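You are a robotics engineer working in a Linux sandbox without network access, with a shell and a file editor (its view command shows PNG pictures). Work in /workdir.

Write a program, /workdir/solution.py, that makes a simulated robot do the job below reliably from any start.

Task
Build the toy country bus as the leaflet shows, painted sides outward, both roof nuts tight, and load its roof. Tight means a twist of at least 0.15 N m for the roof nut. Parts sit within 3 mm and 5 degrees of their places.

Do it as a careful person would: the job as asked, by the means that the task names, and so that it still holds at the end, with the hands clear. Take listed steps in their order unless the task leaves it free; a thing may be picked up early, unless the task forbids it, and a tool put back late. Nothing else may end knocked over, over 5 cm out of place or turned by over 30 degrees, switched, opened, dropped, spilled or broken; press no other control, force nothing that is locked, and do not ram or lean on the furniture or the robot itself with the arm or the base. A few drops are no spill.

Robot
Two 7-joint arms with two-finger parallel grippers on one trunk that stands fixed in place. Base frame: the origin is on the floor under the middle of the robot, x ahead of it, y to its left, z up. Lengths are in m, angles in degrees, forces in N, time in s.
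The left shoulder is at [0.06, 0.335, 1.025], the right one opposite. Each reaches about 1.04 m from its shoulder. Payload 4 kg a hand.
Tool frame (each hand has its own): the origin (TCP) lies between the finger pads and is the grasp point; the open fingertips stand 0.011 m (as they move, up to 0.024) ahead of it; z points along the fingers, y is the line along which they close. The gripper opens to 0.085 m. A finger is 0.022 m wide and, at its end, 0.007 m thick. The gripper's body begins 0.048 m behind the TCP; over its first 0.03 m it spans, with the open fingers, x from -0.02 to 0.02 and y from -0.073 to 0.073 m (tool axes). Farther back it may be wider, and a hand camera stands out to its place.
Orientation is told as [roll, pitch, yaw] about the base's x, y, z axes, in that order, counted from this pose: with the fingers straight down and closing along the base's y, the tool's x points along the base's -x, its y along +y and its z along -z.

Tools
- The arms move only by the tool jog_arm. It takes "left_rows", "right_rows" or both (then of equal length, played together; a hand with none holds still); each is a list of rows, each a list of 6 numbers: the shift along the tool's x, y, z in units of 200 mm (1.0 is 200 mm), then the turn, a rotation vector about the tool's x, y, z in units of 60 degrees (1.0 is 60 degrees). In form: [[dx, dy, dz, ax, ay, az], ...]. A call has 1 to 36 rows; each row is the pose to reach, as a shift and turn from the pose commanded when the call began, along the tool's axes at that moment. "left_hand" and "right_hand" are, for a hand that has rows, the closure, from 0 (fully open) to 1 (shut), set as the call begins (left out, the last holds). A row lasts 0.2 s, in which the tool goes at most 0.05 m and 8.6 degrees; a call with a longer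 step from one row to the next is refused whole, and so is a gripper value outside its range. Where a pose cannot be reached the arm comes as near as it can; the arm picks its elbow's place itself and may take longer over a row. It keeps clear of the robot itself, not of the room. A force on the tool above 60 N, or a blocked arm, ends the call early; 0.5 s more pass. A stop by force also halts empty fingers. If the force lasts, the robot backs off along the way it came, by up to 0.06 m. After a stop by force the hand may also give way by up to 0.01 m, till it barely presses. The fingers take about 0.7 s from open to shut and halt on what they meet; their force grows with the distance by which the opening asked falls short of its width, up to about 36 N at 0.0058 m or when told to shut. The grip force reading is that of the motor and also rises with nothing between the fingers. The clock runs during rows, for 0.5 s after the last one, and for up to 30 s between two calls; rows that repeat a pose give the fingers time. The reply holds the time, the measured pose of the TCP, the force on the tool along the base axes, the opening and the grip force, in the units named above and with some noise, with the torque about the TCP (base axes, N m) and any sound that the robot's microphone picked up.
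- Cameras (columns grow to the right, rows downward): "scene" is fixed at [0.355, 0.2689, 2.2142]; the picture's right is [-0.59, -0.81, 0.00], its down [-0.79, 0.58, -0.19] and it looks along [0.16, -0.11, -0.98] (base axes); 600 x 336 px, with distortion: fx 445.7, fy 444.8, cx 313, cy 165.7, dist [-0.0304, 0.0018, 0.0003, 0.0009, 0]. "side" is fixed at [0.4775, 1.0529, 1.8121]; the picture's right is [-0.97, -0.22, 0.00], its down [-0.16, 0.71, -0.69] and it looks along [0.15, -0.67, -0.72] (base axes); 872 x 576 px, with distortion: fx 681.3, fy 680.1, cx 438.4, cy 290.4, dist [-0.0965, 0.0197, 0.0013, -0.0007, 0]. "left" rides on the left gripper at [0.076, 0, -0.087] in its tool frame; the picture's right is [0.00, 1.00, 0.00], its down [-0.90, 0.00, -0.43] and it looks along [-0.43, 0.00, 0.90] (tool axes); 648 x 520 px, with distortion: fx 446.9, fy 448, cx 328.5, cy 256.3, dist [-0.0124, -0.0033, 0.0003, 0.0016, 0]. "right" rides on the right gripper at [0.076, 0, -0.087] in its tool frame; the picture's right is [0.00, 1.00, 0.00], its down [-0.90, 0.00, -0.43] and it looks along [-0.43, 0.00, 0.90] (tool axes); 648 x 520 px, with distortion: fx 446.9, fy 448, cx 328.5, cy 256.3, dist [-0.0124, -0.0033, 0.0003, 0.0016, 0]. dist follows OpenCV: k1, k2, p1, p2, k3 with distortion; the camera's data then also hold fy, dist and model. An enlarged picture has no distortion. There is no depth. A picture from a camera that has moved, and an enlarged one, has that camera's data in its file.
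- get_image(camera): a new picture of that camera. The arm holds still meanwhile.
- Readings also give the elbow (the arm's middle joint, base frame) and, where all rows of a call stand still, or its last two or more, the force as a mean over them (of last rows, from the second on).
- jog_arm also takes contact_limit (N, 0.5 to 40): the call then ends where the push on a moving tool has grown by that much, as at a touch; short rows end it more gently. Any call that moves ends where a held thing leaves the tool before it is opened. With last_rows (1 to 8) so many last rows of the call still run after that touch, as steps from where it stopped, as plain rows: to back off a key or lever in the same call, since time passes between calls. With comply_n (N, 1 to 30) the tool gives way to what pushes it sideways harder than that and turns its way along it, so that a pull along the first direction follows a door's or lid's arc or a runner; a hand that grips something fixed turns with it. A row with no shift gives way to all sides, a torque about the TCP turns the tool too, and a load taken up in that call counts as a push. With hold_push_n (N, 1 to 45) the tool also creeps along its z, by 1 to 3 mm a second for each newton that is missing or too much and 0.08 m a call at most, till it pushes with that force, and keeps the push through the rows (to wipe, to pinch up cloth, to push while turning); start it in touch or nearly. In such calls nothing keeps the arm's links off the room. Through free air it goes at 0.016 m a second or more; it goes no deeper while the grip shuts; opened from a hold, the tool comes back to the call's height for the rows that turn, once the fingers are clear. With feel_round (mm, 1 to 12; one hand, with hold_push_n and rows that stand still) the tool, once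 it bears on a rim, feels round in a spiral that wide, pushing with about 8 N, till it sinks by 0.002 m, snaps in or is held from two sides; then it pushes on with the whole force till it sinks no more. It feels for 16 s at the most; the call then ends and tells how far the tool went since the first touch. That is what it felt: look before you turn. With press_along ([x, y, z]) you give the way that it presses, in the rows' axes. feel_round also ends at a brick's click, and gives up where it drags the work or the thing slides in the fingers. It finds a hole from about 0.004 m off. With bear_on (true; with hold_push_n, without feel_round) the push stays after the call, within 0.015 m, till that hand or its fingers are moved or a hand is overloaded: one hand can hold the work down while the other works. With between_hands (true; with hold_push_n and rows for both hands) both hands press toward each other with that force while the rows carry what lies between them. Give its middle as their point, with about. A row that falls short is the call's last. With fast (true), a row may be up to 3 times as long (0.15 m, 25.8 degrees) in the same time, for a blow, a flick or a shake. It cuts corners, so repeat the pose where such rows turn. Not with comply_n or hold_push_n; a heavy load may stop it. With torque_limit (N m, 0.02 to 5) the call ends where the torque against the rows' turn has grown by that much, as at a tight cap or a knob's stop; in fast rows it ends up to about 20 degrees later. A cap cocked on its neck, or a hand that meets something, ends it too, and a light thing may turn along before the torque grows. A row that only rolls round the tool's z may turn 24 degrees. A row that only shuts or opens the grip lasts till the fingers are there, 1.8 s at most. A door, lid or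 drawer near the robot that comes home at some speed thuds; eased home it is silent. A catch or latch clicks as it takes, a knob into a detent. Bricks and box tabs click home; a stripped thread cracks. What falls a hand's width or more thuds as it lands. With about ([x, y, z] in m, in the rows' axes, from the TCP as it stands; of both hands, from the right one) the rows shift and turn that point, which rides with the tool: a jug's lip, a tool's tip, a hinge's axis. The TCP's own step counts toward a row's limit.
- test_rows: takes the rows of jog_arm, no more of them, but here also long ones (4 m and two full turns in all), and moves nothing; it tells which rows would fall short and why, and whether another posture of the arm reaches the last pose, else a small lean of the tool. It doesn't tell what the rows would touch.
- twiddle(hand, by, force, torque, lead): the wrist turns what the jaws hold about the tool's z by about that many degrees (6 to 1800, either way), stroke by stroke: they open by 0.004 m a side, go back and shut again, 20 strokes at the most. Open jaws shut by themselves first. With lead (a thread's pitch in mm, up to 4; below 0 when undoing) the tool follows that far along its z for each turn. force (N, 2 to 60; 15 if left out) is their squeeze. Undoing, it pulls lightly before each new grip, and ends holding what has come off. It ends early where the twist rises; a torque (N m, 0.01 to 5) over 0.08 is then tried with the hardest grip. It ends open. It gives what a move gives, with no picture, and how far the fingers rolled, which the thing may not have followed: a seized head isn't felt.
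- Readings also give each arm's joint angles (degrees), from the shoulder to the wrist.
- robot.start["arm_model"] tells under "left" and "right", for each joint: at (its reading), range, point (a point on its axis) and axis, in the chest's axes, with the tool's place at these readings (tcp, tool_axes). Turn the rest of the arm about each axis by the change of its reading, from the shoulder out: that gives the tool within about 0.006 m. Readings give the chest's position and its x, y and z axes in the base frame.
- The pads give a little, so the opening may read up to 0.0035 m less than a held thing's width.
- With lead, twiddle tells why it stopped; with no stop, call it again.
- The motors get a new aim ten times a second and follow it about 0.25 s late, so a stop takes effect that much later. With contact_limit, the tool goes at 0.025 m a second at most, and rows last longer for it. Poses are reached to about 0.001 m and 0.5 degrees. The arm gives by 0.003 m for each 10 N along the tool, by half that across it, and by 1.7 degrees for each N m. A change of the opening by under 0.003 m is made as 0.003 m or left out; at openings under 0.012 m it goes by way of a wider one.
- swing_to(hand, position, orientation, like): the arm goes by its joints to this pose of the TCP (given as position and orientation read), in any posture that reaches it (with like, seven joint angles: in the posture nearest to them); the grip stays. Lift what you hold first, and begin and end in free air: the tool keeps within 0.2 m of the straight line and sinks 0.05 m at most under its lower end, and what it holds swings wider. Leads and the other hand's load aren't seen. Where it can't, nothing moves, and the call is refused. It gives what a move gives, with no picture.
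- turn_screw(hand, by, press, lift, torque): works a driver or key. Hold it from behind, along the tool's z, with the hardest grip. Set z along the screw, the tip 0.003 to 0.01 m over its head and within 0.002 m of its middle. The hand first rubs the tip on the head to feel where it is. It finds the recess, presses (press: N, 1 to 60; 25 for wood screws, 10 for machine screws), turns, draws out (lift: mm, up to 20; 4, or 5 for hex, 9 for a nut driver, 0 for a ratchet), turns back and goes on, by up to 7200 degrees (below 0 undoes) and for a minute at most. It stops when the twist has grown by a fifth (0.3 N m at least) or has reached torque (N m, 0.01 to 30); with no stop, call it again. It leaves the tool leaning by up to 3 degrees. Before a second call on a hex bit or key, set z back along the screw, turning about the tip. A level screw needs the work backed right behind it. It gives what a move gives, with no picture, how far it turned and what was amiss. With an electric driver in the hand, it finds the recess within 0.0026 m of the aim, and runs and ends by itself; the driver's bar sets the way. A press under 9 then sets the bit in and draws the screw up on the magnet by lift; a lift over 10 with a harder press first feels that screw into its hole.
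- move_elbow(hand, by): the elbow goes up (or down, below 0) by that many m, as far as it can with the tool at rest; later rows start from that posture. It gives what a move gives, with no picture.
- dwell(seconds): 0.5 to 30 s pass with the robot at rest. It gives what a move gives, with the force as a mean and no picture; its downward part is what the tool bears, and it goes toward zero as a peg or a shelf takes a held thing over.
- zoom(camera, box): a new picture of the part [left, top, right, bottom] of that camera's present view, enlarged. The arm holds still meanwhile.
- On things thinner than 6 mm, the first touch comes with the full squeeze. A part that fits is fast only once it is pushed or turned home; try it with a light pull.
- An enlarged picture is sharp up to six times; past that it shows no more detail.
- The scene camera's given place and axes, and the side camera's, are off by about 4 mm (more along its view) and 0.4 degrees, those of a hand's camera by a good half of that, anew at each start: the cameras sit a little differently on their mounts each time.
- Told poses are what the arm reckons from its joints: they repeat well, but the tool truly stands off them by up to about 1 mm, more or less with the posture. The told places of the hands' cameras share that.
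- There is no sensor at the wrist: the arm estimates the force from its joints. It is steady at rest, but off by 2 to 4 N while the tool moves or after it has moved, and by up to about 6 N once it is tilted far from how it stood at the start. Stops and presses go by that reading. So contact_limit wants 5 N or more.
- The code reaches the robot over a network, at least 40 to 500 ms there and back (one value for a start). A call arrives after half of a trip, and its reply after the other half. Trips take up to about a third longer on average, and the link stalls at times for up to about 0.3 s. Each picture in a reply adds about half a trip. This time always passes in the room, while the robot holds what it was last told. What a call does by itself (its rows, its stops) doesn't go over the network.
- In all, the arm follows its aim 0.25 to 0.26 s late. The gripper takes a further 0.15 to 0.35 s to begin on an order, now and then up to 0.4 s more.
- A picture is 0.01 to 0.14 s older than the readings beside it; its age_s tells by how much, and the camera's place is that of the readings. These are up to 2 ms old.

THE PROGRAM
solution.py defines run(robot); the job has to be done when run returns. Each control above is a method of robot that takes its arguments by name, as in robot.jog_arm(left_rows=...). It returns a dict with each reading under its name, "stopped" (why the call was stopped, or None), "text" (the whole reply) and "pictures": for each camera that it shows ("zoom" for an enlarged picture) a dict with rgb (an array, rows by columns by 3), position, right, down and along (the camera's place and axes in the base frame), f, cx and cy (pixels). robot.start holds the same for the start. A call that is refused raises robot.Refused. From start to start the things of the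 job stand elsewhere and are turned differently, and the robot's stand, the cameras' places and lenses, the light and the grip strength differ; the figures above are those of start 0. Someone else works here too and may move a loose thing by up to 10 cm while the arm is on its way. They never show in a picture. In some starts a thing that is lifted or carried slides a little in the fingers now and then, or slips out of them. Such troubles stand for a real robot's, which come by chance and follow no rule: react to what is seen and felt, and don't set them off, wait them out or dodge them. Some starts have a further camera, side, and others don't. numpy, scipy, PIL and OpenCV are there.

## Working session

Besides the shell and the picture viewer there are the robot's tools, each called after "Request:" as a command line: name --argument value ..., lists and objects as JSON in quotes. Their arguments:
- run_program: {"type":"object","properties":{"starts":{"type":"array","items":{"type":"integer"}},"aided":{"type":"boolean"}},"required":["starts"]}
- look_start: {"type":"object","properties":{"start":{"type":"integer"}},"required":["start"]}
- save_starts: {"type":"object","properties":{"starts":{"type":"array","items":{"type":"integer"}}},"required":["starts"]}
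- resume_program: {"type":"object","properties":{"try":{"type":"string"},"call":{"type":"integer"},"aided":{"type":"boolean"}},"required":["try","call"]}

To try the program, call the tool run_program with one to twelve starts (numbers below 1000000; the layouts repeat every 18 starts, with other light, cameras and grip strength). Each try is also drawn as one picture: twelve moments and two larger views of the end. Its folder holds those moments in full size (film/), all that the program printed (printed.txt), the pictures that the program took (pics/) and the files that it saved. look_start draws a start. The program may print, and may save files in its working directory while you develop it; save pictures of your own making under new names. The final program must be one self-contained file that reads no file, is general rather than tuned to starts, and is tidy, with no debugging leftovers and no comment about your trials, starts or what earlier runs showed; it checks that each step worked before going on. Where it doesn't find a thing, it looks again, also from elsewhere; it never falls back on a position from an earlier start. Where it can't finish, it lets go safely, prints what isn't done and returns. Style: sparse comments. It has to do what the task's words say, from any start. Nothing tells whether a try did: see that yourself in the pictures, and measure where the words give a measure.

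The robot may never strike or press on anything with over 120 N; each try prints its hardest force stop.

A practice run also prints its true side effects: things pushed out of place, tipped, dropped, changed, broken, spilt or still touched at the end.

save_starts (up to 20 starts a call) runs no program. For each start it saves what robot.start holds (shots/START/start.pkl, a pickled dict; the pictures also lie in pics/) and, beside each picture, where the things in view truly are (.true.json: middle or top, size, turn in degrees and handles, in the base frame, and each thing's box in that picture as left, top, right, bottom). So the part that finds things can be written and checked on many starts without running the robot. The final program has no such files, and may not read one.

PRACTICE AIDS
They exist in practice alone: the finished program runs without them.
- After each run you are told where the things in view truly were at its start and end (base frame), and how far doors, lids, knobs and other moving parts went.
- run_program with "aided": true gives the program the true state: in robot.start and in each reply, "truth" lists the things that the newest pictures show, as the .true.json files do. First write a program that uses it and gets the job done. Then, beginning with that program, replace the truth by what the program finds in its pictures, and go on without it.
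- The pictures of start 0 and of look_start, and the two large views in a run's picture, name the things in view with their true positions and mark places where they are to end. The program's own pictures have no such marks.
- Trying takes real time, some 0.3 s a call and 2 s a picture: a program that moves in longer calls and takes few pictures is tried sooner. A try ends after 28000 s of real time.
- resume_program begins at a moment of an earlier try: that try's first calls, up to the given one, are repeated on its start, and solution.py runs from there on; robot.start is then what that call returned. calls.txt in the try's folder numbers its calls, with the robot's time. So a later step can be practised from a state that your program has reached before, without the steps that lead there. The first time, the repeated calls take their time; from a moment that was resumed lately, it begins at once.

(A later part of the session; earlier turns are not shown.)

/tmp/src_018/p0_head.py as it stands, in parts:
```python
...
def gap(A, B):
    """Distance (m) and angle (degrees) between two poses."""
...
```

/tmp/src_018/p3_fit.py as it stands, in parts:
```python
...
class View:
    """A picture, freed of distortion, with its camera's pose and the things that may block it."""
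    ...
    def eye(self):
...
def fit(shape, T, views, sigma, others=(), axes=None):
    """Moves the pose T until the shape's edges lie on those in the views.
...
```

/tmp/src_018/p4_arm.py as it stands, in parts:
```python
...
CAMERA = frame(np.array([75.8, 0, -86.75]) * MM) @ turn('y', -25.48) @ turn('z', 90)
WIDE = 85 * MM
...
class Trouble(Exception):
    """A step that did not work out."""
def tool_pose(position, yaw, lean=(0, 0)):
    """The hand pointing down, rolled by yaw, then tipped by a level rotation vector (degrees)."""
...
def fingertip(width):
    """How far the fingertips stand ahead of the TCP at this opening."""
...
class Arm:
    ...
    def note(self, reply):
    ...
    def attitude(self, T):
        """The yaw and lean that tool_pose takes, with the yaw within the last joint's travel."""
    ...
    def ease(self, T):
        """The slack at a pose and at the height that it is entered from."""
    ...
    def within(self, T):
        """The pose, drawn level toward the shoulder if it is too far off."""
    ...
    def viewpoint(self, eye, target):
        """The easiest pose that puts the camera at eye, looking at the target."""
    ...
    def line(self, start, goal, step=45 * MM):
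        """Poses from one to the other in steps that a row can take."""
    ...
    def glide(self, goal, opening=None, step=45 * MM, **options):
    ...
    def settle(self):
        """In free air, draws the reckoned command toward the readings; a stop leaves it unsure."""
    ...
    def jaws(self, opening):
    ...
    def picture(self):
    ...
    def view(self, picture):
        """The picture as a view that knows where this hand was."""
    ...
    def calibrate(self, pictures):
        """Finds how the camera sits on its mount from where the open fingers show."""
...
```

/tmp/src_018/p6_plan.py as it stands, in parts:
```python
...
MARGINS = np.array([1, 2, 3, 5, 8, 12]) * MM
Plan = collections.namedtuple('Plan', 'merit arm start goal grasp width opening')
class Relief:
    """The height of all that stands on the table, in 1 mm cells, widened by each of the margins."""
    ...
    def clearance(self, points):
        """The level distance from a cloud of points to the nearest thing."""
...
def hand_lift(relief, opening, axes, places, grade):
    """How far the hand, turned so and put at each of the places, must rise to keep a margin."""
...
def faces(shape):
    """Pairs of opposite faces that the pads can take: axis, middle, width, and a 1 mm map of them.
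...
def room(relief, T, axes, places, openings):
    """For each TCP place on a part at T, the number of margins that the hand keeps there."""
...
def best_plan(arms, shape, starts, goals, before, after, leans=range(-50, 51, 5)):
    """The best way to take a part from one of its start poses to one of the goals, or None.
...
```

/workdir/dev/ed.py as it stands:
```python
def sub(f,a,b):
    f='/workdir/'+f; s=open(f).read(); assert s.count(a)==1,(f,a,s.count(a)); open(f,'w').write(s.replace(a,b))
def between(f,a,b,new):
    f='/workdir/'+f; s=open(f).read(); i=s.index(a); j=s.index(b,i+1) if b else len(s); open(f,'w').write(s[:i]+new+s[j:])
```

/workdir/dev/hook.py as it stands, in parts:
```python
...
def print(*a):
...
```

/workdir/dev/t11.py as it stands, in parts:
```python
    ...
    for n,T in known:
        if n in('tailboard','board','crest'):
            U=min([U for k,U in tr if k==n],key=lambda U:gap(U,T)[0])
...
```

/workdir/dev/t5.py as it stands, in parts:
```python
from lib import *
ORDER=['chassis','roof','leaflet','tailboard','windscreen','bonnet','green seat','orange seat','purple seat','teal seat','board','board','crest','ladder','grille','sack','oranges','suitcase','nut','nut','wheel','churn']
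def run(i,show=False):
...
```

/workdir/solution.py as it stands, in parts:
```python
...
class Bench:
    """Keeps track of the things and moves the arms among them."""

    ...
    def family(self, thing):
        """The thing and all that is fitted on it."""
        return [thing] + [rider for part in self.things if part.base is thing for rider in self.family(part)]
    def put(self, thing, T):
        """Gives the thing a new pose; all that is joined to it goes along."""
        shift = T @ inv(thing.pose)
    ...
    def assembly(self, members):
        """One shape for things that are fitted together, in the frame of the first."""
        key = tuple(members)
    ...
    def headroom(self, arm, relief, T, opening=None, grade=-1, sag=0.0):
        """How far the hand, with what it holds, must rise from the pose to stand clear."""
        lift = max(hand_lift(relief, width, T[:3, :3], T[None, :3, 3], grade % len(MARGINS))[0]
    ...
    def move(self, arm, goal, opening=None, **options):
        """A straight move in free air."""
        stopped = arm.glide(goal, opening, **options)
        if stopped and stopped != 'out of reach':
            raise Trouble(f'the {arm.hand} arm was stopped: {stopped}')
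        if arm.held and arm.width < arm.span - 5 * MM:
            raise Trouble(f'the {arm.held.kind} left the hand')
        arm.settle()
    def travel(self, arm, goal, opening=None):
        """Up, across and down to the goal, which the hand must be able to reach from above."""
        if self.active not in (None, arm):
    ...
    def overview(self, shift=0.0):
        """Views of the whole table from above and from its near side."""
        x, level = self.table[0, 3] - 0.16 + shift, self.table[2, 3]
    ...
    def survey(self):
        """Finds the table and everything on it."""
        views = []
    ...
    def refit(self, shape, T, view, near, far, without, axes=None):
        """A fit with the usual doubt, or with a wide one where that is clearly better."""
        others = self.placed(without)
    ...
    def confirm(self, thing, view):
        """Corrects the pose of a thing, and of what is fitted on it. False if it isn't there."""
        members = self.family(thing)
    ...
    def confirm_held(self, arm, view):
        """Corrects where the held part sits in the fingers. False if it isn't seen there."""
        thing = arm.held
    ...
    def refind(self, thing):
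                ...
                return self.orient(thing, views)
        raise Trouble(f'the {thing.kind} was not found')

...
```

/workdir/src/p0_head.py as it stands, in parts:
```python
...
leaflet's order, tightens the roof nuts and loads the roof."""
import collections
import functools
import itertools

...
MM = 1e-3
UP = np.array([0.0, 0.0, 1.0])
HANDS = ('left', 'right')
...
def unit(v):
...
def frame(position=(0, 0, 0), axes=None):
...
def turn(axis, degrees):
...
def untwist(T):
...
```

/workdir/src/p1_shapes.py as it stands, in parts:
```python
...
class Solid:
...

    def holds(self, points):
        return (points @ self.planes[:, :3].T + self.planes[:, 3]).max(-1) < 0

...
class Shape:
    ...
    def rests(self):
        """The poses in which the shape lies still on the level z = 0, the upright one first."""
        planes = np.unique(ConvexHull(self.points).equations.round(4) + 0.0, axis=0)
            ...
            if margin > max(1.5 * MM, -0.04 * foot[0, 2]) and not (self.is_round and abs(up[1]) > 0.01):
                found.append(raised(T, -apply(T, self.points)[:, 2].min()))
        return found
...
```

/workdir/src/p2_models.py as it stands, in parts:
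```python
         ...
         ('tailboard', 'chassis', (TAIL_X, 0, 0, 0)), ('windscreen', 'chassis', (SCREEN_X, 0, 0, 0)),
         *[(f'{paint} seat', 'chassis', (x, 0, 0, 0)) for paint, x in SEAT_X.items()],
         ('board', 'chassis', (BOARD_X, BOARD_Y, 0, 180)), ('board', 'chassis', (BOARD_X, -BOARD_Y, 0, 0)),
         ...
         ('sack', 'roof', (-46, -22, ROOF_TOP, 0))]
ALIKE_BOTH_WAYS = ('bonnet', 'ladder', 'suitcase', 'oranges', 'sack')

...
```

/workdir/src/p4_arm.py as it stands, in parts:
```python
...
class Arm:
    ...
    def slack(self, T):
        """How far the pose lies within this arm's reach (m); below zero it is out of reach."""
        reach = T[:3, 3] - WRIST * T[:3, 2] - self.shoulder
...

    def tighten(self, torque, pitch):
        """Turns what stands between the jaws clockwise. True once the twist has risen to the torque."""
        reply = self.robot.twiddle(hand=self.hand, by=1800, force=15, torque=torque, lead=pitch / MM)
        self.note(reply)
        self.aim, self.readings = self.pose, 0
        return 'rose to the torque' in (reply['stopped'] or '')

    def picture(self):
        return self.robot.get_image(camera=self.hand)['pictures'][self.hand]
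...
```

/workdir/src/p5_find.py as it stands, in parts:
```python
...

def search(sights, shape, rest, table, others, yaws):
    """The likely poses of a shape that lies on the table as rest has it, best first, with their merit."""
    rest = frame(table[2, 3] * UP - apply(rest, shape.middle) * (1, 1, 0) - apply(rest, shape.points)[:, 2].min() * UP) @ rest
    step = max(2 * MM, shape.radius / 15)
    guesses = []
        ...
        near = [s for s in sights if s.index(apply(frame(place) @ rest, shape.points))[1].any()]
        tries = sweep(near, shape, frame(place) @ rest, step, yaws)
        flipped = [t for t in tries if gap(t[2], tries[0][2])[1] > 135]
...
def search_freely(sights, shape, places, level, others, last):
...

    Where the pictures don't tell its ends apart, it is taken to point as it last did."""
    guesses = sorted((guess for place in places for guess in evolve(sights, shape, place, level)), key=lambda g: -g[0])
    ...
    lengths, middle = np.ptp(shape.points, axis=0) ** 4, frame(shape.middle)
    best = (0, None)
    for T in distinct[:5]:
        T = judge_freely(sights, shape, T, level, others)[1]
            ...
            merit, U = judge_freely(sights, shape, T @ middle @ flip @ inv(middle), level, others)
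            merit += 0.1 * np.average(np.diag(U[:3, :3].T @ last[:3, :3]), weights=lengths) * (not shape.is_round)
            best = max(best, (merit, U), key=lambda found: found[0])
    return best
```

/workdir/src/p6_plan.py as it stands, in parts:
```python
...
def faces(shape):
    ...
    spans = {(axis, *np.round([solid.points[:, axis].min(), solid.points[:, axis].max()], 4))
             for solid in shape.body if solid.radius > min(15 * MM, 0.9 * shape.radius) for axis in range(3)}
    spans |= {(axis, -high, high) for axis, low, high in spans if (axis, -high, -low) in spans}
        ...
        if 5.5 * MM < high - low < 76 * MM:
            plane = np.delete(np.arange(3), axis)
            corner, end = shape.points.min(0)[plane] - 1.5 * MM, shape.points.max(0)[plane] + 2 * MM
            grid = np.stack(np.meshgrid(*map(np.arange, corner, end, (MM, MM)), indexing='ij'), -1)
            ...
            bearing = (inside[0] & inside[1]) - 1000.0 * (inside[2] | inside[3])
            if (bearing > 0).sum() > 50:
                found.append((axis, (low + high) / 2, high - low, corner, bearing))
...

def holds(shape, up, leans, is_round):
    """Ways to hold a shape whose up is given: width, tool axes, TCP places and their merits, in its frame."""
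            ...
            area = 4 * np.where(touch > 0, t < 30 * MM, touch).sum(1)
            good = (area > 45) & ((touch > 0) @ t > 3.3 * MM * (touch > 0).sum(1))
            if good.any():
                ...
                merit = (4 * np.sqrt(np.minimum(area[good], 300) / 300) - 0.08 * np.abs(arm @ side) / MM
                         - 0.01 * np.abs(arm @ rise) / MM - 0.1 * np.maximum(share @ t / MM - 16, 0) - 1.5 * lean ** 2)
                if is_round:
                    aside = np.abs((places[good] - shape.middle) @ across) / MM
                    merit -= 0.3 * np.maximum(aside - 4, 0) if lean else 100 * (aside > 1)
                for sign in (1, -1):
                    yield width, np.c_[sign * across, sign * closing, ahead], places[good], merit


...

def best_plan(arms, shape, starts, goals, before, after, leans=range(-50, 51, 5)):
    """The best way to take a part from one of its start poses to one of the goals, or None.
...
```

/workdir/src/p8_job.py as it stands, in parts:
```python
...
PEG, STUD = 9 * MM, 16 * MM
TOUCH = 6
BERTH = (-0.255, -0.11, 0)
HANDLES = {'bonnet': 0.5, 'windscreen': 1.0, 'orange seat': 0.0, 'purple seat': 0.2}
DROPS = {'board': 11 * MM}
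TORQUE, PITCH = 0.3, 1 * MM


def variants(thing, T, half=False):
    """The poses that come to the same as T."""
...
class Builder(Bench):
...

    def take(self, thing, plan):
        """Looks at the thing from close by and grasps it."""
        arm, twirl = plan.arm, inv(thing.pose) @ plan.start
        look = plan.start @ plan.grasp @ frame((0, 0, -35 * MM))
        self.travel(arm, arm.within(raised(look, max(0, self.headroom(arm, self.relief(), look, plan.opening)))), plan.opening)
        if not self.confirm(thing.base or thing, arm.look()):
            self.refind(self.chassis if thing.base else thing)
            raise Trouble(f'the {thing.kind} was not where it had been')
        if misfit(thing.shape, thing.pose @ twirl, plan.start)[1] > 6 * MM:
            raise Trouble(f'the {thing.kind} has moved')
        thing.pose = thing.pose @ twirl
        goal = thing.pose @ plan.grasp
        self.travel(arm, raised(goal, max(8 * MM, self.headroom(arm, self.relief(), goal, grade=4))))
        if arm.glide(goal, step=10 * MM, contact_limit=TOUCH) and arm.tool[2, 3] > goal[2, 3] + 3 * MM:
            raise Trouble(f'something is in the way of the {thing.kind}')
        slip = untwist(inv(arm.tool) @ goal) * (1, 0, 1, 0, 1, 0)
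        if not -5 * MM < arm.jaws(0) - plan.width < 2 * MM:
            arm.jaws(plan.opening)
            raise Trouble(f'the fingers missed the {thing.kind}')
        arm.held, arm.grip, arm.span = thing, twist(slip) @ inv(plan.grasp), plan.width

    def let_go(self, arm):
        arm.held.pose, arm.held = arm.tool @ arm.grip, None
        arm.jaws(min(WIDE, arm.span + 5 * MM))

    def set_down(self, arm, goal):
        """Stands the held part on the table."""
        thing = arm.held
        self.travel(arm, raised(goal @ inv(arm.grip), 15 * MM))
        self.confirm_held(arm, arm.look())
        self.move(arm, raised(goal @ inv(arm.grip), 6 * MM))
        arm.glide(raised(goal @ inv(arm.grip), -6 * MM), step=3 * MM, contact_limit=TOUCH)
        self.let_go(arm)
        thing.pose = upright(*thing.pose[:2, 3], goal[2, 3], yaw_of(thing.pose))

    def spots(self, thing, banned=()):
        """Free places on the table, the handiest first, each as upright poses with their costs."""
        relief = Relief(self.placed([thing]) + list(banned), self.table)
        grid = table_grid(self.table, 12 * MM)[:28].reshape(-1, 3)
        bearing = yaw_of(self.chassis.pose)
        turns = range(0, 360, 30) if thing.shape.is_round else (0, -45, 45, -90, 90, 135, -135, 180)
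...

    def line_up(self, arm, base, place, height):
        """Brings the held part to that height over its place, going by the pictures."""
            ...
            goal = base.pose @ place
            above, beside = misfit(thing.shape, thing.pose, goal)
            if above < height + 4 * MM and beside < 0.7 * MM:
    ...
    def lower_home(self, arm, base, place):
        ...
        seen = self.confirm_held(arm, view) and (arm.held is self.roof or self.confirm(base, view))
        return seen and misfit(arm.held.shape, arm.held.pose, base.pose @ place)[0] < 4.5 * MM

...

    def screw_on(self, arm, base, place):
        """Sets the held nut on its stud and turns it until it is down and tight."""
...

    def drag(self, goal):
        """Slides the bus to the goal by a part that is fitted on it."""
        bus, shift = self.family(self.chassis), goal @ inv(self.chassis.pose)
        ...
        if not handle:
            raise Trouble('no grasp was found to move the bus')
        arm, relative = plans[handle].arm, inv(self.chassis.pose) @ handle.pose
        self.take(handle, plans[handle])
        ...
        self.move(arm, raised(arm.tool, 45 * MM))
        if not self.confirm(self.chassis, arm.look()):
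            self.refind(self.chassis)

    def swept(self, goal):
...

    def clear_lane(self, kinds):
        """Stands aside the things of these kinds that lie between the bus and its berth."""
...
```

```bash
cd /workdir/dev; cp -r ../src /tmp/src_019pre; python3 - <<'EOF'
from ed import *
# ---- shapes
sub('src/p1_shapes.py','''        """The poses in which the shape lies still on the level z = 0, the upright one first."""''','''        """The poses in which the shape lies still over the origin, the upright one first."""''')
sub('src/p1_shapes.py','''                found.append(raised(T, -apply(T, self.points)[:, 2].min()))''','''                found.append(frame((*-apply(T, self.middle)[:2], -apply(T, self.points)[:, 2].min())) @ T)''')
sub('src/p1_shapes.py','''    def holds(self, points):
        return np.any([solid''','''    def misfit(self, T, goal):
        """How far the foot stands above its place at the most, and how far beside it."""
        if self.is_round:
            T = T @ turn('z', yaw_of(inv(T) @ goal))
        foot = 0.8 * self.points[self.points[:, 2] < self.points[:, 2].min() + MM]
        off = apply(T, foot) - apply(goal, foot)
        return off[:, 2].max(), np.linalg.norm(off[:, :2], axis=1).max()

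    def offset(self, T, U):
        """How far the shape's points lie apart in two poses at the most."""
        if self.is_round:
            T = T @ turn('z', yaw_of(inv(T) @ U))
        return np.linalg.norm(apply(T, self.points) - apply(U, self.points), axis=1).max()

    def holds(self, points):
        return np.any([solid''')
# ---- search
sub('src/p5_find.py','''def search(sights, shape, rest, table, others, yaws):
    """The likely poses of a shape that lies on the table as rest has it, best first, with their merit."""
    rest = frame(table[2, 3] * UP - apply(rest, shape.middle) * (1, 1, 0) - apply(rest, shape.points)[:, 2].min() * UP) @ rest
''','''def search(sights, shape, table, others, yaws=range(0, 360, 10)):
    """The likely poses of a shape that stands upright on the table, best first, with their merit."""
    rest = frame((*-shape.middle[:2], table[2, 3] - shape.points[:, 2].min()))
''')
sub('src/p5_find.py',"tries = sweep(near, shape, frame(place) @ rest, step, yaws)","tries = sweep(near, shape, frame(place) @ rest, step, [0] if shape.is_round else yaws)")
sub('src/p5_find.py','''    Where the pictures don't tell its ends apart, it is taken to point as it last did."""''','''    Where the pictures leave a choice, it is taken to stand upright and to point as it last did."""''')
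sub('src/p5_find.py','''            merit += 0.1 * np.average(np.diag(U[:3, :3].T @ last[:3, :3]), weights=lengths) * (not shape.is_round)
''','''            likeness = 0 if shape.is_round else np.average(np.diag(U[:3, :3].T @ last[:3, :3]), weights=lengths)
            merit += 0.12 * (U[2, 2] > 0.9) + 0.05 * likeness
''')
sub('src/p5_find.py',"    best = (0, None)\n    for T in distinct[:5]:","    best = (0, last)\n    for T in [last] + distinct[:5]:")
# ---- plans
sub('src/p6_plan.py',"for solid in shape.body if solid.radius > min(15 * MM, 0.9 * shape.radius) for axis in range(3)}","for solid in shape.body if solid.radius > min(15 * MM, 0.9 * shape.radius) or solid.paint == 'brass'\n             for axis in range(3)}")
sub('src/p6_plan.py',"(bearing > 0).sum() > 50","(bearing > 0).sum() > 30")
between('src/p6_plan.py',"def holds(shape, up","        plane = np.delete(np.arange(3), axis)\n        rise",'''@functools.lru_cache(50)
def holds(shape, up, leans):
    """Ways to hold a shape whose up is given: width, tool axes, TCP places and their merits, in its frame."""
    up, found = unit(up), []
    for axis, middle, width, corner, bearing in faces(shape):
        closing = np.eye(3)[axis]
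        if abs(closing @ up) > 0.72 or (shape.is_round and axis == 0):
            continue
''')
sub('src/p6_plan.py',"good = (area > 45)","good = (area > 30)")
sub('src/p6_plan.py',"""- 0.1 * np.maximum(share @ t / MM - 16, 0) - 1.5 * lean ** 2)
                if is_round:""","""- 0.1 * np.maximum(share @ t / MM - 16, 0)
                         - 1.5 * lean ** 2 - 4 * (closing @ up) ** 2)
                if shape.is_round and axis == 1:""")
sub('src/p6_plan.py',"""                for sign in (1, -1):
                    yield width, np.c_[sign * across, sign * closing, ahead], places[good], merit
""","""                found += [(width, np.c_[sign * across, sign * closing, ahead], places[good], merit) for sign in (1, -1)]
    return sorted(found, key=lambda hold: -hold[3].max())
""")
between('src/p6_plan.py',"def best_plan(",None,'''def best_plan(arms, shape, starts, goals, before, after, leans=range(-60, 61, 5)):
    """The best way to take a part from one of its start poses to one of the goals, or None.

    Starts and goals are (pose, cost) pairs. before and after are the reliefs at the two ends."""
    worth = np.array([-np.inf, -3.0, -1.2, -0.5, 0.0])
    up = starts[0][0][2, :3]
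    best = Plan(-20, *[None] * 6)
    for width, axes, places, merit in holds(shape, tuple(up.round(2)), leans):
        if merit.max() < best.merit:
            break
        level = [(T, cost + 1.5 * max(np.arccos(-0.9999 * T[2, :3] @ axes[:, 2]) ** 2 - np.arccos(-0.9999 * up @ axes[:, 2]) ** 2, 0))
                 for T, cost in goals if T[2, :3] @ axes[:, 2] < -0.15 and abs(T[2, :3] @ axes[:, 1]) < 0.2]
        openings = [width + 2 * margin + 2 * MM for margin in MARGINS[:4] if width + 2 * margin <= WIDE]
        ends = [(starts, before, openings), (level, after, [width + 4.5 * MM] * 4)]
        sample, rooms = frame(places[merit.argmax()], axes), {}
        for arm in arms if level else ():
            total, picks = merit, []
            for end, (poses, relief, widths) in enumerate(ends):
                values = np.full((len(poses), len(places)), -np.inf)
                for k, (T, cost) in enumerate(poses):
                    tool = T @ sample
                    slack = arm.ease(tool)
                    if slack > -15 * MM:
                        if (end, k) not in rooms:
                            rooms[end, k] = room(relief, T, axes, places, widths)
                        low_view = max(66 * MM - tool[2, :3] @ CAMERA[:3, 3], 0) / (20 * MM)
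                        sight_line = np.linspace(apply(T, (0, 0, 15 * MM)), (tool @ CAMERA)[:3, 3], 30)
                        blind = end and relief.lift(sight_line, 0) > 0
                        values[k] = worth[rooms[end, k]] - cost - low_view - blind + min(slack - 25 * MM, 0) / (25 * MM)
                total, picks = total + values.max(0), picks + [values.argmax(0)]
                if total.max() < best.merit:
                    break
            else:
                for n in np.argsort(-total)[:12]:
                    grasp, start, goal = frame(places[n], axes), starts[picks[0][n]][0], level[picks[1][n]][0]
                    if total[n] > best.merit and min(arm.ease(start @ grasp), arm.ease(goal @ grasp)) > 0:
                        best = Plan(total[n], arm, start, goal, grasp, width, min(WIDE, openings[rooms[0, picks[0][n]][n] - 1]))
    return best if best.arm else None
''')
# ---- arm
between('src/p4_arm.py',"    def tighten(","    def picture(",'''    def tighten(self, torque, pitch):
        """Turns what stands between the jaws clockwise: by how much, and whether the twist rose to the torque."""
        reply = self.robot.twiddle(hand=self.hand, by=1800, force=15, torque=torque, lead=pitch / MM)
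        self.note(reply)
        self.aim, self.readings = self.pose, 0
        return reply['fingers rolled'], 'rose to the torque' in (reply['stopped'] or '')

''')
EOF
cat > ../src/p7_bench.py <<'EOF'


# ---------------------------------------------------------------- the table and what is known to be on it

TABLE = frame((0.87, 0.08, 0.74))
SEARCH_ORDER = ['chassis', 'roof', 'leaflet', 'tailboard', 'windscreen', 'bonnet', *(f'{paint} seat' for paint in SEAT_X),
                'board', 'board', 'crest', 'ladder', 'grille', 'sack', 'oranges', 'suitcase', 'nut', 'nut', 'wheel', 'churn']
SURE, LIKELY, FOUND = 0.68, 1.0, 1.45
SAG, PLAY = 9 * MM, 3.5 * MM


class Thing:
    """A part. Once it is fitted, base is what it stands on and step is its place in STEPS."""

    def __init__(self, kind):
        self.kind, self.shape = kind, SHAPES[kind]
        self.pose, self.base, self.step = None, None, None

    @property
    def middle(self):
        return apply(self.pose, self.shape.middle)

    @property
    def stands(self):
        return self.pose[2, 2] > 0.9


class Bench:
    """Keeps track of the things and moves the arms among them."""

    def __init__(self, robot):
        self.robot = robot
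        self.arms = [Arm(robot, hand) for hand in HANDS]
        self.table = TABLE
        self.things = [Thing(kind) for kind in SEARCH_ORDER]
        self.chassis, self.roof, self.leaflet = self.things[:3]
        self.active, self.assemblies = None, {}

    @property
    def level(self):
        return self.table[2, 3]

    def family(self, thing):
        """The thing and all that is fitted on it."""
        return [thing] + [rider for part in self.things if part.base is thing for rider in self.family(part)]

    def loose(self):
        return [thing for thing in self.things[1:] if not thing.base and thing is not self.leaflet]

    def put(self, thing, T):
        """Gives the thing a new pose; all that is joined to it goes along."""
        shift = T @ inv(thing.pose)
        for member in self.family(self.chassis if thing.base else thing):
            member.pose = shift @ member.pose

    def placed(self, without=()):
        return [(t.shape, t.pose) for t in self.things if t.pose is not None and t not in without]

    def relief(self, without=()):
        return Relief(self.placed([*without, *(arm.held for arm in self.arms)]), self.table)

    def assembly(self, members):
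        """One shape for things that are fitted together, in the frame of the first."""
        key = tuple((member, member.step) for member in members)
        if len(members) == 1:
            return members[0].shape
        if key not in self.assemblies:
            back = inv(members[0].pose)
            self.assemblies[key] = Shape([solid.moved(back @ t.pose) for t in members for solid in t.shape.solids], 3.0)
        return self.assemblies[key]

    # ------------------------------------------------------------ moving

    def headroom(self, arm, relief, T, opening=None, grade=-1, sag=0.0):
        """How far the hand, with what it holds, must rise from the pose to stand clear."""
        lift = max(hand_lift(relief, width, T[:3, :3], T[None, :3, 3], grade % len(MARGINS))[0]
                   for width in {arm.width, opening or arm.width})
        return max(lift, relief.lift(apply(T @ arm.grip, arm.held.shape.cloud), grade) + sag) if arm.held else lift

    def move(self, arm, goal, opening=None, **options):
        """A straight move in free air."""
        stopped = arm.glide(goal, opening, **options)
        if stopped and stopped != 'out of reach':
            raise Trouble(f'the {arm.hand} arm was stopped: {stopped}')
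        if arm.held and not arm.grips():
            raise Trouble(f'the {arm.held.kind} left the hand')
        arm.settle()

    def travel(self, arm, goal, opening=None):
        """Up, across and down to the goal, which the hand must be able to reach from above."""
        if self.active not in (None, arm):
            self.park(self.active)
        self.active = arm
        relief, start = self.relief(), arm.tool
        way = [arm.within(T) for T in [start] + arm.line(arm.aim, goal, 12 * MM)]
        height = max(T[2, 3] + self.headroom(arm, relief, T, opening, sag=SAG) for T in way)
        if height > start[2, 3] + MM:
            self.move(arm, raised(arm.aim @ arm.bias, height - start[2, 3]))
        self.move(arm, raised(goal, max(0, height - goal[2, 3])), opening)
        if height > goal[2, 3] + 0.2 * MM:
            self.move(arm, goal, step=30 * MM)

    def park(self, arm):
        self.active = None
        self.travel(arm, tool_pose((0.42, 0.55 * arm.side, 1.03), 180, (0, -15)))
        self.active = None

    # ------------------------------------------------------------ looking

    def view_from(self, eye, target, arms=None):
        """A picture by whichever open hand gets there most easily."""
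        poses = {arm: arm.viewpoint(eye, target) for arm in arms or self.arms}
        arm = max(poses, key=lambda a: min(a.slack(poses[a]), 30 * MM) + 5 * MM * (a is self.active))
        goal = arm.within(poses[arm])
        self.travel(arm, raised(goal, max(0, self.headroom(arm, self.relief(), goal, WIDE))), WIDE)
        return arm, arm.picture()

    def look_at(self, target, offsets):
        eyes = (np.minimum(target + offset, (0.82, 1, 2)) for offset in offsets)
        return [arm.view(picture) for arm, picture in (self.view_from(eye, target) for eye in eyes)]

    def look_round(self, target, distance):
        return self.look_at(target, distance * unit([(0, 0.5, 1), (0.2, 0, 1), (-0.6, 0, 1), (0, -0.5, 1)]))

    def overview(self, shift=0.0):
        """Views of the whole table from above and from its near side."""
        x = self.table[0, 3] - 0.16 + shift
        views = []
        for arm, rows in zip(self.arms, ((0.1, 0.3, 0.5), (0.0, -0.17, -0.34))):
            stations = [((0.43, rows[0] + 0.1 * arm.side, self.level + 0.36), (x + 0.07, rows[0], self.level))]
            stations += [((x, y + shift, self.level + 0.41), (x, y + shift, self.level)) for y in rows]
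            pictures = [self.view_from(eye, target, [arm])[1] for eye, target in stations]
            arm.calibrate(pictures)
            views += [arm.view(picture) for picture in pictures]
        return views

    def sights(self, views, without):
        sights = [Colours(view, self.table) for view in views]
        for sight in sights:
            sight.expect(self.placed(without))
        return sights

    def survey(self):
        """Finds the table and everything on it."""
        for shift in (0.0, -0.05, 0.03):
            views = self.overview(shift)
            self.table = fit(SHAPES['table'], TABLE, views, np.r_[10 * MM, 10 * MM, 0.1 * MM, np.radians([0.01, 0.01, 1])]).pose
            self.park(self.active)
            scene = View(self.robot.get_image(camera='scene')['pictures']['scene'])
            sights = [Colours(view, self.table) for view in views + [scene]]
            for thing in sorted(self.things, key=lambda t: t.pose is None):
                if thing.pose is None:
                    found = (search(sights, thing.shape, self.table, self.placed(), range(-135, -44, 5)) if thing is self.leaflet
                             else search(sights[:-1], thing.shape, self.table, self.placed()))
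                    thing.pose = found[0][1] if found and found[0][0] > FOUND else None
                for sight in sights if thing.pose is not None else ():
                    sight.open &= ~silhouette(sight.view, thing.shape, thing.pose, 1)
            missing = [thing.kind for thing in self.things if thing.pose is None and thing is not self.leaflet]
            if not missing:
                break
        else:
            raise Trouble(f'these were not found: {", ".join(missing)}')
        for thing in self.loose():
            self.orient(thing, views)
            if thing.kind in ALIKE_BOTH_WAYS and thing.pose[:3, 0] @ self.chassis.pose[:3, 0] < 0:
                thing.pose = thing.pose @ turn('z', 180)

    def orient(self, thing, views=()):
        """Tells a standing part's front from its back by its mark."""
        if thing.shape.mark and thing.stands:
            score = mark_score(self.sights(views, [thing]), thing.shape, thing.pose)
            if abs(score) < 0.7:
                across = thing.pose[:3, int(thing.kind == 'board')]
                views = self.look_at(thing.middle, [0.24 * UP + side * 0.13 * across for side in (1, -1)])
                score += 2 * mark_score(self.sights(views, [thing]), thing.shape, thing.pose)
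            if score < 0:
                thing.pose = thing.pose @ turn('z', 180)

    def refit(self, shape, T, views, near, far, without, axes=None):
        """A fit with the usual doubt, or with a wide one where that is clearly better."""
        others = self.placed(without)
        close, wide = (fit(shape, T, views, sigma, others, axes) for sigma in (near, far))
        gain = wide.extent * (wide.quality - 0.6) - close.extent * (close.quality - 0.6)
        if wide.quality > close.quality + 0.05 and gain > 0.06 * close.extent + 5:
            return fit(shape, wide.pose, views, near, others, axes)
        return close

    def confirm(self, thing, *views):
        """Corrects the pose of a thing, and of what is fitted on it. False if it isn't there."""
        members = self.family(thing)
        shape = self.assembly(members)
        askew = thing in self.loose() and shape.offset(thing.pose, shape.laid(thing.pose, self.level)) > PLAY
        near, far = (np.r_[mm * MM, mm * MM, 0.8 * MM, np.radians([1.0 if askew else 0.15] * 2),
                           min(mm * MM / shape.radius, np.radians(degrees))] for mm, degrees in ((1.5, 1.5), (8, 8)))
        T, quality, _ = self.refit(shape, thing.pose, views, near, far, members)
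        if quality > SURE:
            self.put(thing, T)
        return quality > SURE

    def confirm_held(self, arm, view):
        """Corrects where the held part sits in the fingers. False if it isn't seen there."""
        thing = arm.held
        sag, closing = 2.0 if thing is self.roof else 0.3, view.tool[:3, 1]
        level = unit(np.cross(closing, UP))
        near, far = (np.r_[along * MM, 0.3 * MM, down * MM, np.radians([sag, degrees, 0.3])]
                     for along, down, degrees in ((1, 1, 0.7), (3, 6, 5)))
        pads = frame((0, 0, fingertip(arm.span) - 8 * MM))
        for swings in ([0], range(-96, 97, 12)):
            guesses = (view.tool @ pads @ turn('y', swing) @ inv(pads) @ arm.grip for swing in swings)
            fits = [self.refit(thing.shape, T, [view], near, far, [thing], np.c_[level, closing, np.cross(level, closing)])
                    for T in guesses]
            T, quality, _ = max(fits, key=lambda found: (found.quality - SURE) * found.extent)
            if quality > SURE:
                arm.grip = inv(view.tool) @ T
                break
        thing.pose = view.tool @ arm.grip
        return quality > SURE

    def refind(self, thing, views):
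        """Searches for a thing that isn't where it was: in these views, then on the whole table."""
        members, last = self.family(thing), thing.pose
        shape = self.assembly(members)
        for everywhere in (False, True):
            views = views + self.overview() if everywhere else views
            sights, others = self.sights(views, members), self.placed(members)
            standing = search(sights, shape, self.table, others)[:1]
            if thing is self.chassis:
                if standing and standing[0][0] > FOUND:
                    return self.put(thing, standing[0][1])
                continue
            places = [*blobs(sights, shape, self.relief(members), self.table), *(apply(T, shape.middle) for _, T in standing)]
            merit, thing.pose = search_freely(sights, shape, places, self.level, others, last)
            if merit > LIKELY:
                close = self.look_round(thing.middle, 0.15 + shape.radius)
                merit, thing.pose = search_freely(self.sights(close, members), shape, [thing.middle], self.level, others, thing.pose)
                if merit > FOUND:
                    self.confirm(self.chassis, *close)
                    return None if thing.base else self.orient(thing, close)
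            thing.pose = last
        raise Trouble(f'the {thing.kind} was not found')

    def review(self, focus):
        """Looks again at a thing and at all that is near it, and searches for what has moved."""
        views = self.look_round(focus.middle, 0.38)
        for thing in dict.fromkeys([self.chassis, focus, *self.loose(), *(t for t in self.things if t.base)]):
            members = self.family(thing)
            if thing is self.chassis:
                self.confirm(thing, *views)
            elif len(members) > 1:
                continue
            shape, last = self.assembly(members), thing.pose
            T, quality, extent = fit(shape, last, views, spread(1, 1), self.placed(members))
            if thing is focus and thing in self.loose():
                self.refind(thing, views)
            elif extent > 60 and (quality < SURE or shape.offset(T, last) > PLAY):
                seat = thing.base and [inv(thing.base.pose) @ last]
                with contextlib.suppress(Trouble):
                    self.refind(thing, views)
                if seat and max(shape.misfit(thing.pose, thing.base.pose @ seat[0])) < PLAY:
                    thing.pose = thing.base.pose @ seat[0]
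                else:
                    thing.base = thing.step = None
EOF
python3 - <<'EOF'
from ed import *
sub('src/p0_head.py',"import collections\n","import collections\nimport contextlib\n")
sub('src/p4_arm.py',"    def tighten(",'''    def grips(self):
        return self.width > max(self.span - 5 * MM, 1.5 * MM)

    def tighten(''')
EOF
```

```text
(no output)
```

```bash
cd /workdir/dev; python3 - <<'EOF'
from ed import *
sub('src/p7_bench.py',"            if score < 0:\n","            if score < -0.3:\n")
sub('src/p7_bench.py',"                    return None if thing.base else self.orient(thing, close)\n","                    return self.orient(thing, close)\n")
between('src/p7_bench.py',"    def review(",None,'''    def has_moved(self, thing, views):
        members = self.family(thing)
        shape = self.assembly(members)
        T, quality, extent = fit(shape, thing.pose, views, spread(1, 1), self.placed(members))
        return extent > 60 and (quality < SURE or shape.offset(T, thing.pose) > PLAY)

    def review(self, focus):
        """Looks again at a thing and at all that is near it, and searches for what has moved."""
        views = self.look_round(focus.middle, 0.38)
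        if not self.confirm(self.chassis, *views) and self.has_moved(self.chassis, views):
            self.refind(self.chassis, views)
        if focus in self.loose():
            self.refind(focus, views)
        for thing in self.loose() + [t for t in self.things if t.base and self.family(t) == [t]]:
            covered = thing.base and self.roof.base and thing.step in UNDER_ROOF
            if thing is not focus and not covered and self.has_moved(thing, views):
                thing.base = thing.step = None
                with contextlib.suppress(Trouble):
                    self.refind(thing, views)
''')
sub('src/p2_models.py',"ALIKE_BOTH_WAYS =","UNDER_ROOF = range(2, 10)\nALIKE_BOTH_WAYS =")
P='src/p8_job.py'
between(P,"def variants(","    def take(",'''def variants(shape, T, half=False):
    """The poses that come to the same as T."""
    spins = range(0, 180 if half else 360, 30) if shape.is_round and abs(T[2, 2]) > 0.995 else [0]
    return [T @ turn('z', angle) for angle in spins]


class Builder(Bench):
    def __init__(self, robot):
        super().__init__(robot)
        self.focus = self.chassis

    # ------------------------------------------------------------ taking and standing down

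    def plan(self, thing, goals, start=None, **limits):
        """The best way to carry a thing, from its own place or another, to one of the goals."""
        after = self.relief([thing])
        start = thing.pose if start is None else start
        before = Relief(self.placed([thing]) + [(thing.shape, start)], self.table)
        starts = [(T, 0.0) for T in variants(thing.shape, start, half=True)]
        return best_plan(self.arms, thing.shape, starts, goals, before, after, **limits)

''')
between(P,"    def take(","    def line_up(",'''    def take(self, thing, plan):
        """Looks at the thing from close by and grasps it."""
        arm, twirl, self.focus = plan.arm, inv(thing.pose) @ plan.start, thing
        look = plan.start @ plan.grasp @ frame((0, 0, -35 * MM))
        self.travel(arm, arm.within(raised(look, max(0, self.headroom(arm, self.relief(), look, plan.opening)))), plan.opening)
        if not self.confirm(thing.base or thing, arm.look()) or thing.shape.offset(thing.pose @ twirl, plan.start) > 7 * MM:
            raise Trouble(f'the {thing.kind} is not where it was')
        thing.pose = thing.pose @ twirl
        goal = thing.pose @ plan.grasp
        self.travel(arm, raised(goal, max(8 * MM, self.headroom(arm, self.relief(), goal, grade=4))))
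        if arm.glide(goal, step=10 * MM, contact_limit=TOUCH) and arm.tool[2, 3] > goal[2, 3] + 3 * MM:
            raise Trouble(f'something is in the way of the {thing.kind}')
        slip = untwist(inv(arm.tool) @ goal) * (1, 0, 1, 0, 1, 0)
        arm.span = plan.width
        if arm.jaws(0) > plan.width + 2 * MM or not arm.grips():
            arm.jaws(plan.opening)
            raise Trouble(f'the fingers missed the {thing.kind}')
        arm.held, arm.grip = thing, twist(slip) @ inv(plan.grasp)

    def let_go(self, arm, play=5 * MM):
        arm.held.pose, arm.held = arm.tool @ arm.grip, None
        arm.jaws(min(WIDE, arm.span + play))

    def set_down(self, arm, goal):
        """Lays the held part on the table and sees that it stays as laid."""
        thing = arm.held
        self.travel(arm, raised(goal @ inv(arm.grip), 15 * MM))
        for _ in range(3):
            self.confirm_held(arm, arm.look())
            if gap(thing.pose, goal)[1] < 3:
                break
            self.travel(arm, raised(goal @ inv(arm.grip), 15 * MM))
        self.move(arm, raised(goal @ inv(arm.grip), 6 * MM))
        arm.glide(raised(goal @ inv(arm.grip), -6 * MM), step=3 * MM, contact_limit=TOUCH)
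        self.let_go(arm, 10 * MM)
        thing.pose = thing.shape.laid(thing.pose, self.level)
        self.move(arm, arm.within(arm.tool @ frame((0, 0, -35 * MM))), step=15 * MM)
        if not self.confirm(thing, arm.look()):
            raise Trouble(f'the {thing.kind} did not stay as it was laid')

    def spots(self, thing, rests, banned=(), elbow_room=45 * MM):
        """Free places on the table, the handiest first: for each, the thing's poses there with their costs."""
        shape, relief = thing.shape, Relief(self.placed([thing]) + list(banned), self.table)
        grid = table_grid(self.table, 12 * MM)[:28].reshape(-1, 3)
        stances = [(turn('z', yaw_of(self.chassis.pose) + angle) @ rest, 0 if shape.is_round else abs(angle) / 90)
                   for rest in rests for angle in (0, -30, 30, -60, 60, -90, 90, -120, 120, -150, 150, 180)]
        gaps = []
        for T, _ in stances:
            points = grid[:, None] + apply(T, shape.cloud[::4])
            gaps.append(relief.clearance(points) * on_table(self.table, points, 15 * MM).all(1))
        far = np.min([np.linalg.norm((grid - arm.shoulder)[:, :2], axis=1) for arm in self.arms], axis=0)
        edge = np.maximum(45 * MM + SHAPES['table'].points[:, 0].min() - apply(inv(self.table), grid)[:, 0], 0)
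        score = (np.minimum(gaps[0], elbow_room) - 0.5 * np.maximum(far - 0.63, 0) - edge
                 - 0.04 * np.linalg.norm(grid - thing.pose[:3, 3], axis=1)) - (gaps[0] < 15 * MM)
        while score.max() > -0.2:
            k = score.argmax()
            yield [(frame(grid[k]) @ T, cost) for (T, cost), left in zip(stances, gaps) if left[k] >= 15 * MM]
            score[np.linalg.norm(grid - grid[k], axis=1) < elbow_room + 5 * MM] = -1

    def leading_to(self, thing, stances, goals, **limits):
        """Those of the stances from which one carry reaches a goal, each with the cost of that."""
        plans = ((T, self.plan(thing, goals, T, **limits)) for T, _ in stances)
        return [(T, 2 - plan.merit / 2) for T, plan in plans if plan]

    def stages(self, thing, banned, choose):
        """The sets of poses by way of which a thing comes to stand in a free place, the last set first."""
        if not self.plan(thing, [(thing.shape.laid(raised(thing.pose, 0), self.level), 0)], free=True):
            return None
        for turnings, count, elbow_room in ((0, 10, 45 * MM), (3, 4, 90 * MM)):
            rests = thing.shape.rests if turnings else thing.shape.rests[:1]
            for stances in itertools.islice(self.spots(thing, rests, banned, elbow_room), count):
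                standing = [stance for stance in stances if stance[0][2, 2] > 0.99]
                if not turnings and not self.plan(thing, standing):
                    continue
                stages = [choose(standing)]
                while stages[-1] and len(stages) <= turnings + 1:
                    if self.plan(thing, stages[-1]):
                        return stages
                    stances = [stance for stance in stances if not any(stance[0] is T for T, _ in stages[-1])]
                    stages.append(self.leading_to(thing, stances if len(stages) <= turnings else [], stages[-1]))

    def carry(self, thing, stages):
        for goals in reversed(stages):
            plan = self.plan(thing, goals)
            if not plan:
                raise Trouble(f'no grasp serves to turn the {thing.kind}')
            self.take(thing, plan)
            self.set_down(plan.arm, plan.goal)

    def restand(self, thing, banned=(), choose=list):
        """Stands a loose thing upright in a free place, turning it over step by step if it has fallen.

        Where the hand has no room for that, a neighbour is moved away first."""
        fallen, stages = not thing.stands, self.stages(thing, banned, choose)
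        if stages:
            self.carry(thing, stages)
            return self.orient(thing) if fallen else None
        relief = Relief([(thing.shape, thing.pose)], self.table)
        gaps = {t: relief.clearance(apply(t.pose, t.shape.cloud)) for t in self.loose() if t is not thing}
        for neighbour in sorted((t for t in gaps if gaps[t] < 50 * MM), key=gaps.get):
            stages = self.stages(neighbour, [*banned, (neighbour.shape, neighbour.pose)], list)
            if stages:
                self.carry(neighbour, stages)
                break
        raise Trouble(f'the hand has no room to move the {thing.kind}')

    def put_aside(self, arm):
        """Lays down what the hand holds, where that is easiest with the grip as it is."""
        thing, relief = arm.held, self.relief()
        self.confirm_held(arm, arm.look())

        def effort(goal):
            tool = goal @ inv(arm.grip)
            return max(hand_lift(relief, arm.span + 10 * MM, tool[:3, :3], tool[None, :3, 3], 1)[0], 0) + max(10 * MM - arm.ease(tool), 0)

        spots = itertools.islice(self.spots(thing, [thing.shape.rest_like(thing.pose)]), 12)
        self.set_down(arm, min((T for stances in spots for T, _ in stances), key=effort))

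    # ------------------------------------------------------------ fitting parts

''')
s=open('/workdir/'+P).read()
s=s.replace("misfit(thing.shape, thing.pose, goal)","thing.shape.misfit(thing.pose, goal)").replace("misfit(arm.held.shape, arm.held.pose, base.pose @ place)","arm.held.shape.misfit(arm.held.pose, base.pose @ place)")
open('/workdir/'+P,'w').write(s)
between(P,"    def screw_on(","    def drag(",'''    def set_on_stud(self, arm, base, place):
        self.hover(arm, base.pose @ place, 18 * MM)
        self.line_up(arm, base, place, 11 * MM)
        arm.glide(raised(base.pose @ place, 2 * MM) @ inv(arm.grip), step=3 * MM, contact_limit=TOUCH)

    def screw_down(self, arm, base, place):
        """Turns the nut in the fingers until it is down and has twice withstood the torque."""
        nut, arm.held, stops, rolled = arm.held, None, 0, 0
        for _ in range(9):
            angle, tight = arm.tighten(TORQUE, PITCH)
            stops, rolled = (stops + 1) * tight, rolled + angle
            view = arm.look()
            self.confirm(base, view)
            seat = base.pose @ place
            guess = raised(seat, np.clip(arm.tool[2, 3] - fingertip(arm.span) - seat[2, 3] - 3 * MM, 0, THREAD))
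            nut.pose, quality, _ = fit(nut.shape, guess, [view], np.r_[0.4 * MM, 0.4 * MM, 3 * MM, np.radians([0.1, 0.1, 15])],
                                       self.placed([nut]))
            height = (nut.pose - seat)[2, 3]
            if stops >= 2 and (height < PLAY or rolled / 360 * PITCH > THREAD - 2 * MM):
                return
            if quality < SURE:
                break
            self.move(arm, tool_pose(seat[:3, 3] + (max(height, 0) + 3 * MM + fingertip(arm.span)) * UP, arm.attitude(arm.aim)[0]))
        raise Trouble('the nut did not come down tight')

    def check(self, arm, thing, base, place):
        """Draws the hand back and sees whether the part sits in its place."""
        thing.pose = base.pose @ place
        self.move(arm, raised(arm.tool, 30 * MM))
        view = arm.look()
        self.confirm(base, view)
        thing.pose, quality, _ = self.refit(thing.shape, base.pose @ place, [view], spread(0.8, 0.6), spread(4, 4), [thing])
        if quality < SURE or max(thing.shape.misfit(thing.pose, base.pose @ place)) > 3 * MM:
            raise Trouble(f'the {thing.kind} does not sit in its place')

    def sits(self, thing, goal):
        """Whether a thing is on its pegs, or a nut on its stud."""
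        above, beside = thing.shape.misfit(thing.pose, goal)
        return thing.stands and beside < PLAY and abs(above) < PLAY + THREAD * (thing.kind == 'nut')

    def fetch(self, thing, goal):
        """The plan that takes a part to its place, after standing it elsewhere if no grasp serves both ends."""
        limits = dict(leans=(0,)) if thing.kind == 'nut' else {}
        goals = [(raised(T, DROPS.get(thing.kind, 0)), 0) for T in variants(thing.shape, goal)]
        plan = (thing.pose[2, 2] > 0.995 if thing.shape.is_round else thing.stands) and self.plan(thing, goals, **limits)
        if not plan:
            self.restand(thing, choose=lambda stances: self.leading_to(thing, stances, goals, **limits))
            plan = self.plan(thing, goals, **limits)
        if not plan:
            raise Trouble(f'no grasp takes the {thing.kind} to its place')
        return plan

    def install(self, thing, base, place):
        seated = self.sits(thing, base.pose @ place)
        if seated and thing.kind != 'nut':
            return
        if seated:
            thing.pose = raised(base.pose @ place, max((thing.pose - base.pose @ place)[2, 3], 0))
        plan = self.fetch(thing, base.pose @ place)
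        arm, drop = plan.arm, DROPS.get(thing.kind, 0)
        place = inv(base.pose) @ raised(plan.goal, -drop)
        if thing is self.roof:
            self.travel(arm, arm.within(raised(plan.goal @ plan.grasp, 20 * MM)), WIDE)
            self.confirm(base, arm.look())
        self.take(thing, plan)
        if thing.kind == 'nut':
            if not seated:
                self.set_on_stud(arm, base, place)
            self.screw_down(arm, base, place)
        else:
            self.insert(arm, base, place, drop)
            self.let_go(arm)
        self.check(arm, thing, base, place)

    # ------------------------------------------------------------ bringing the bus within reach

''')
sub(P,"TORQUE, PITCH = 0.3, 1 * MM","TORQUE, PITCH, THREAD = 0.3, 1 * MM, 6 * MM")
sub(P,"""            raise Trouble('no grasp was found to move the bus')
""","            return\n")
sub(P,"""        if not self.confirm(self.chassis, arm.look()):
            self.refind(self.chassis)
""","""        if not self.confirm(self.chassis, arm.look()):
            raise Trouble('the bus did not follow the hand')
""")
sub(P,'''        """Slides the bus to the goal by a part that is fitted on it."""''','''        """Slides the bus to the goal by a part that is fitted on it, if one can be grasped."""''')
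between(P,"    def clear_lane(",None,'''    def clear_lane(self, things):
        """Stands aside those of the things that lie between the bus and its berth."""
        lane = [(self.chassis.shape, T) for T in self.swept(self.berth_pose())]
        relief = Relief(lane, self.table)
        for thing in sorted(things, key=lambda t: t.pose[0, 3]):
            if relief.clearance(apply(thing.pose, thing.shape.cloud)) < 12 * MM:
                self.restand(thing, lane)

    def make_way(self, kind):
        if kind == 'green seat':
            self.clear_lane([thing for thing in self.loose() if thing.kind == 'board'])
        if kind in ('grille', 'green seat'):
            self.nudge()
        if kind in ('board', 'roof', 'nut') and self.chassis.shape.offset(self.chassis.pose, self.berth_pose()) > 30 * MM:
            self.clear_lane(self.loose())
            self.drag(self.berth_pose())

    # ------------------------------------------------------------ the job

    def steps_left(self):
        return [k for k in range(len(STEPS)) if k not in [thing.step for thing in self.things]]

    def do_step(self, step):
        kind, base, (x, y, z, yaw) = STEPS[step]
        base, place = getattr(self, base), upright(x * MM, y * MM, z * MM, yaw)
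        thing = max((t for t in self.loose() if t.kind == kind), key=lambda t: (self.sits(t, base.pose @ place), t is self.focus))
        if not self.sits(thing, base.pose @ place):
            self.make_way(kind)
        self.install(thing, base, place)
        thing.pose, thing.base, thing.step = base.pose @ place, base, step

    def empty_hands(self):
        for arm in (a for a in self.arms if a.held):
            arm.jaws(0)
            if arm.grips():
                self.put_aside(arm)
            else:
                self.let_go(arm)

    def build(self):
        """Works through the steps. After any trouble, and at the end, it takes a new look at things."""
        self.survey()
        troubles, unsure = collections.Counter(), False
        while self.steps_left() or unsure:
            try:
                if unsure:
                    self.empty_hands()
                    self.review(self.focus if self.steps_left() else self.chassis)
                    unsure = False
                else:
                    self.do_step(self.steps_left()[0])
                    unsure = not self.steps_left()
            except Trouble as trouble:
                print(f'Trouble: {trouble}.')
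                unsure = True
            troubles[len(self.steps_left())] += unsure
            if max(troubles.values()) > PATIENCE:
                return


def run(robot):
    builder = Builder(robot)
    try:
        builder.build()
    except Trouble as trouble:
        print(f'Stopping: {trouble}.')
    for arm in builder.arms:
        with contextlib.suppress(Trouble):
            builder.empty_hands()
        with contextlib.suppress(Trouble):
            builder.park(arm)
    left = [STEPS[step][0] for step in builder.steps_left()]
    print(f'Not done. Still to be fitted: {", ".join(left)}.' if left else 'The bus is built and loaded.')
''')
sub(P,"TOUCH = 6\n","TOUCH, PATIENCE = 6, 8\n")
EOF
grep -n "free=True" ../src/p8_job.py
```

```text
100:        if not self.plan(thing, [(thing.shape.laid(raised(thing.pose, 0), self.level), 0)], free=True):
```

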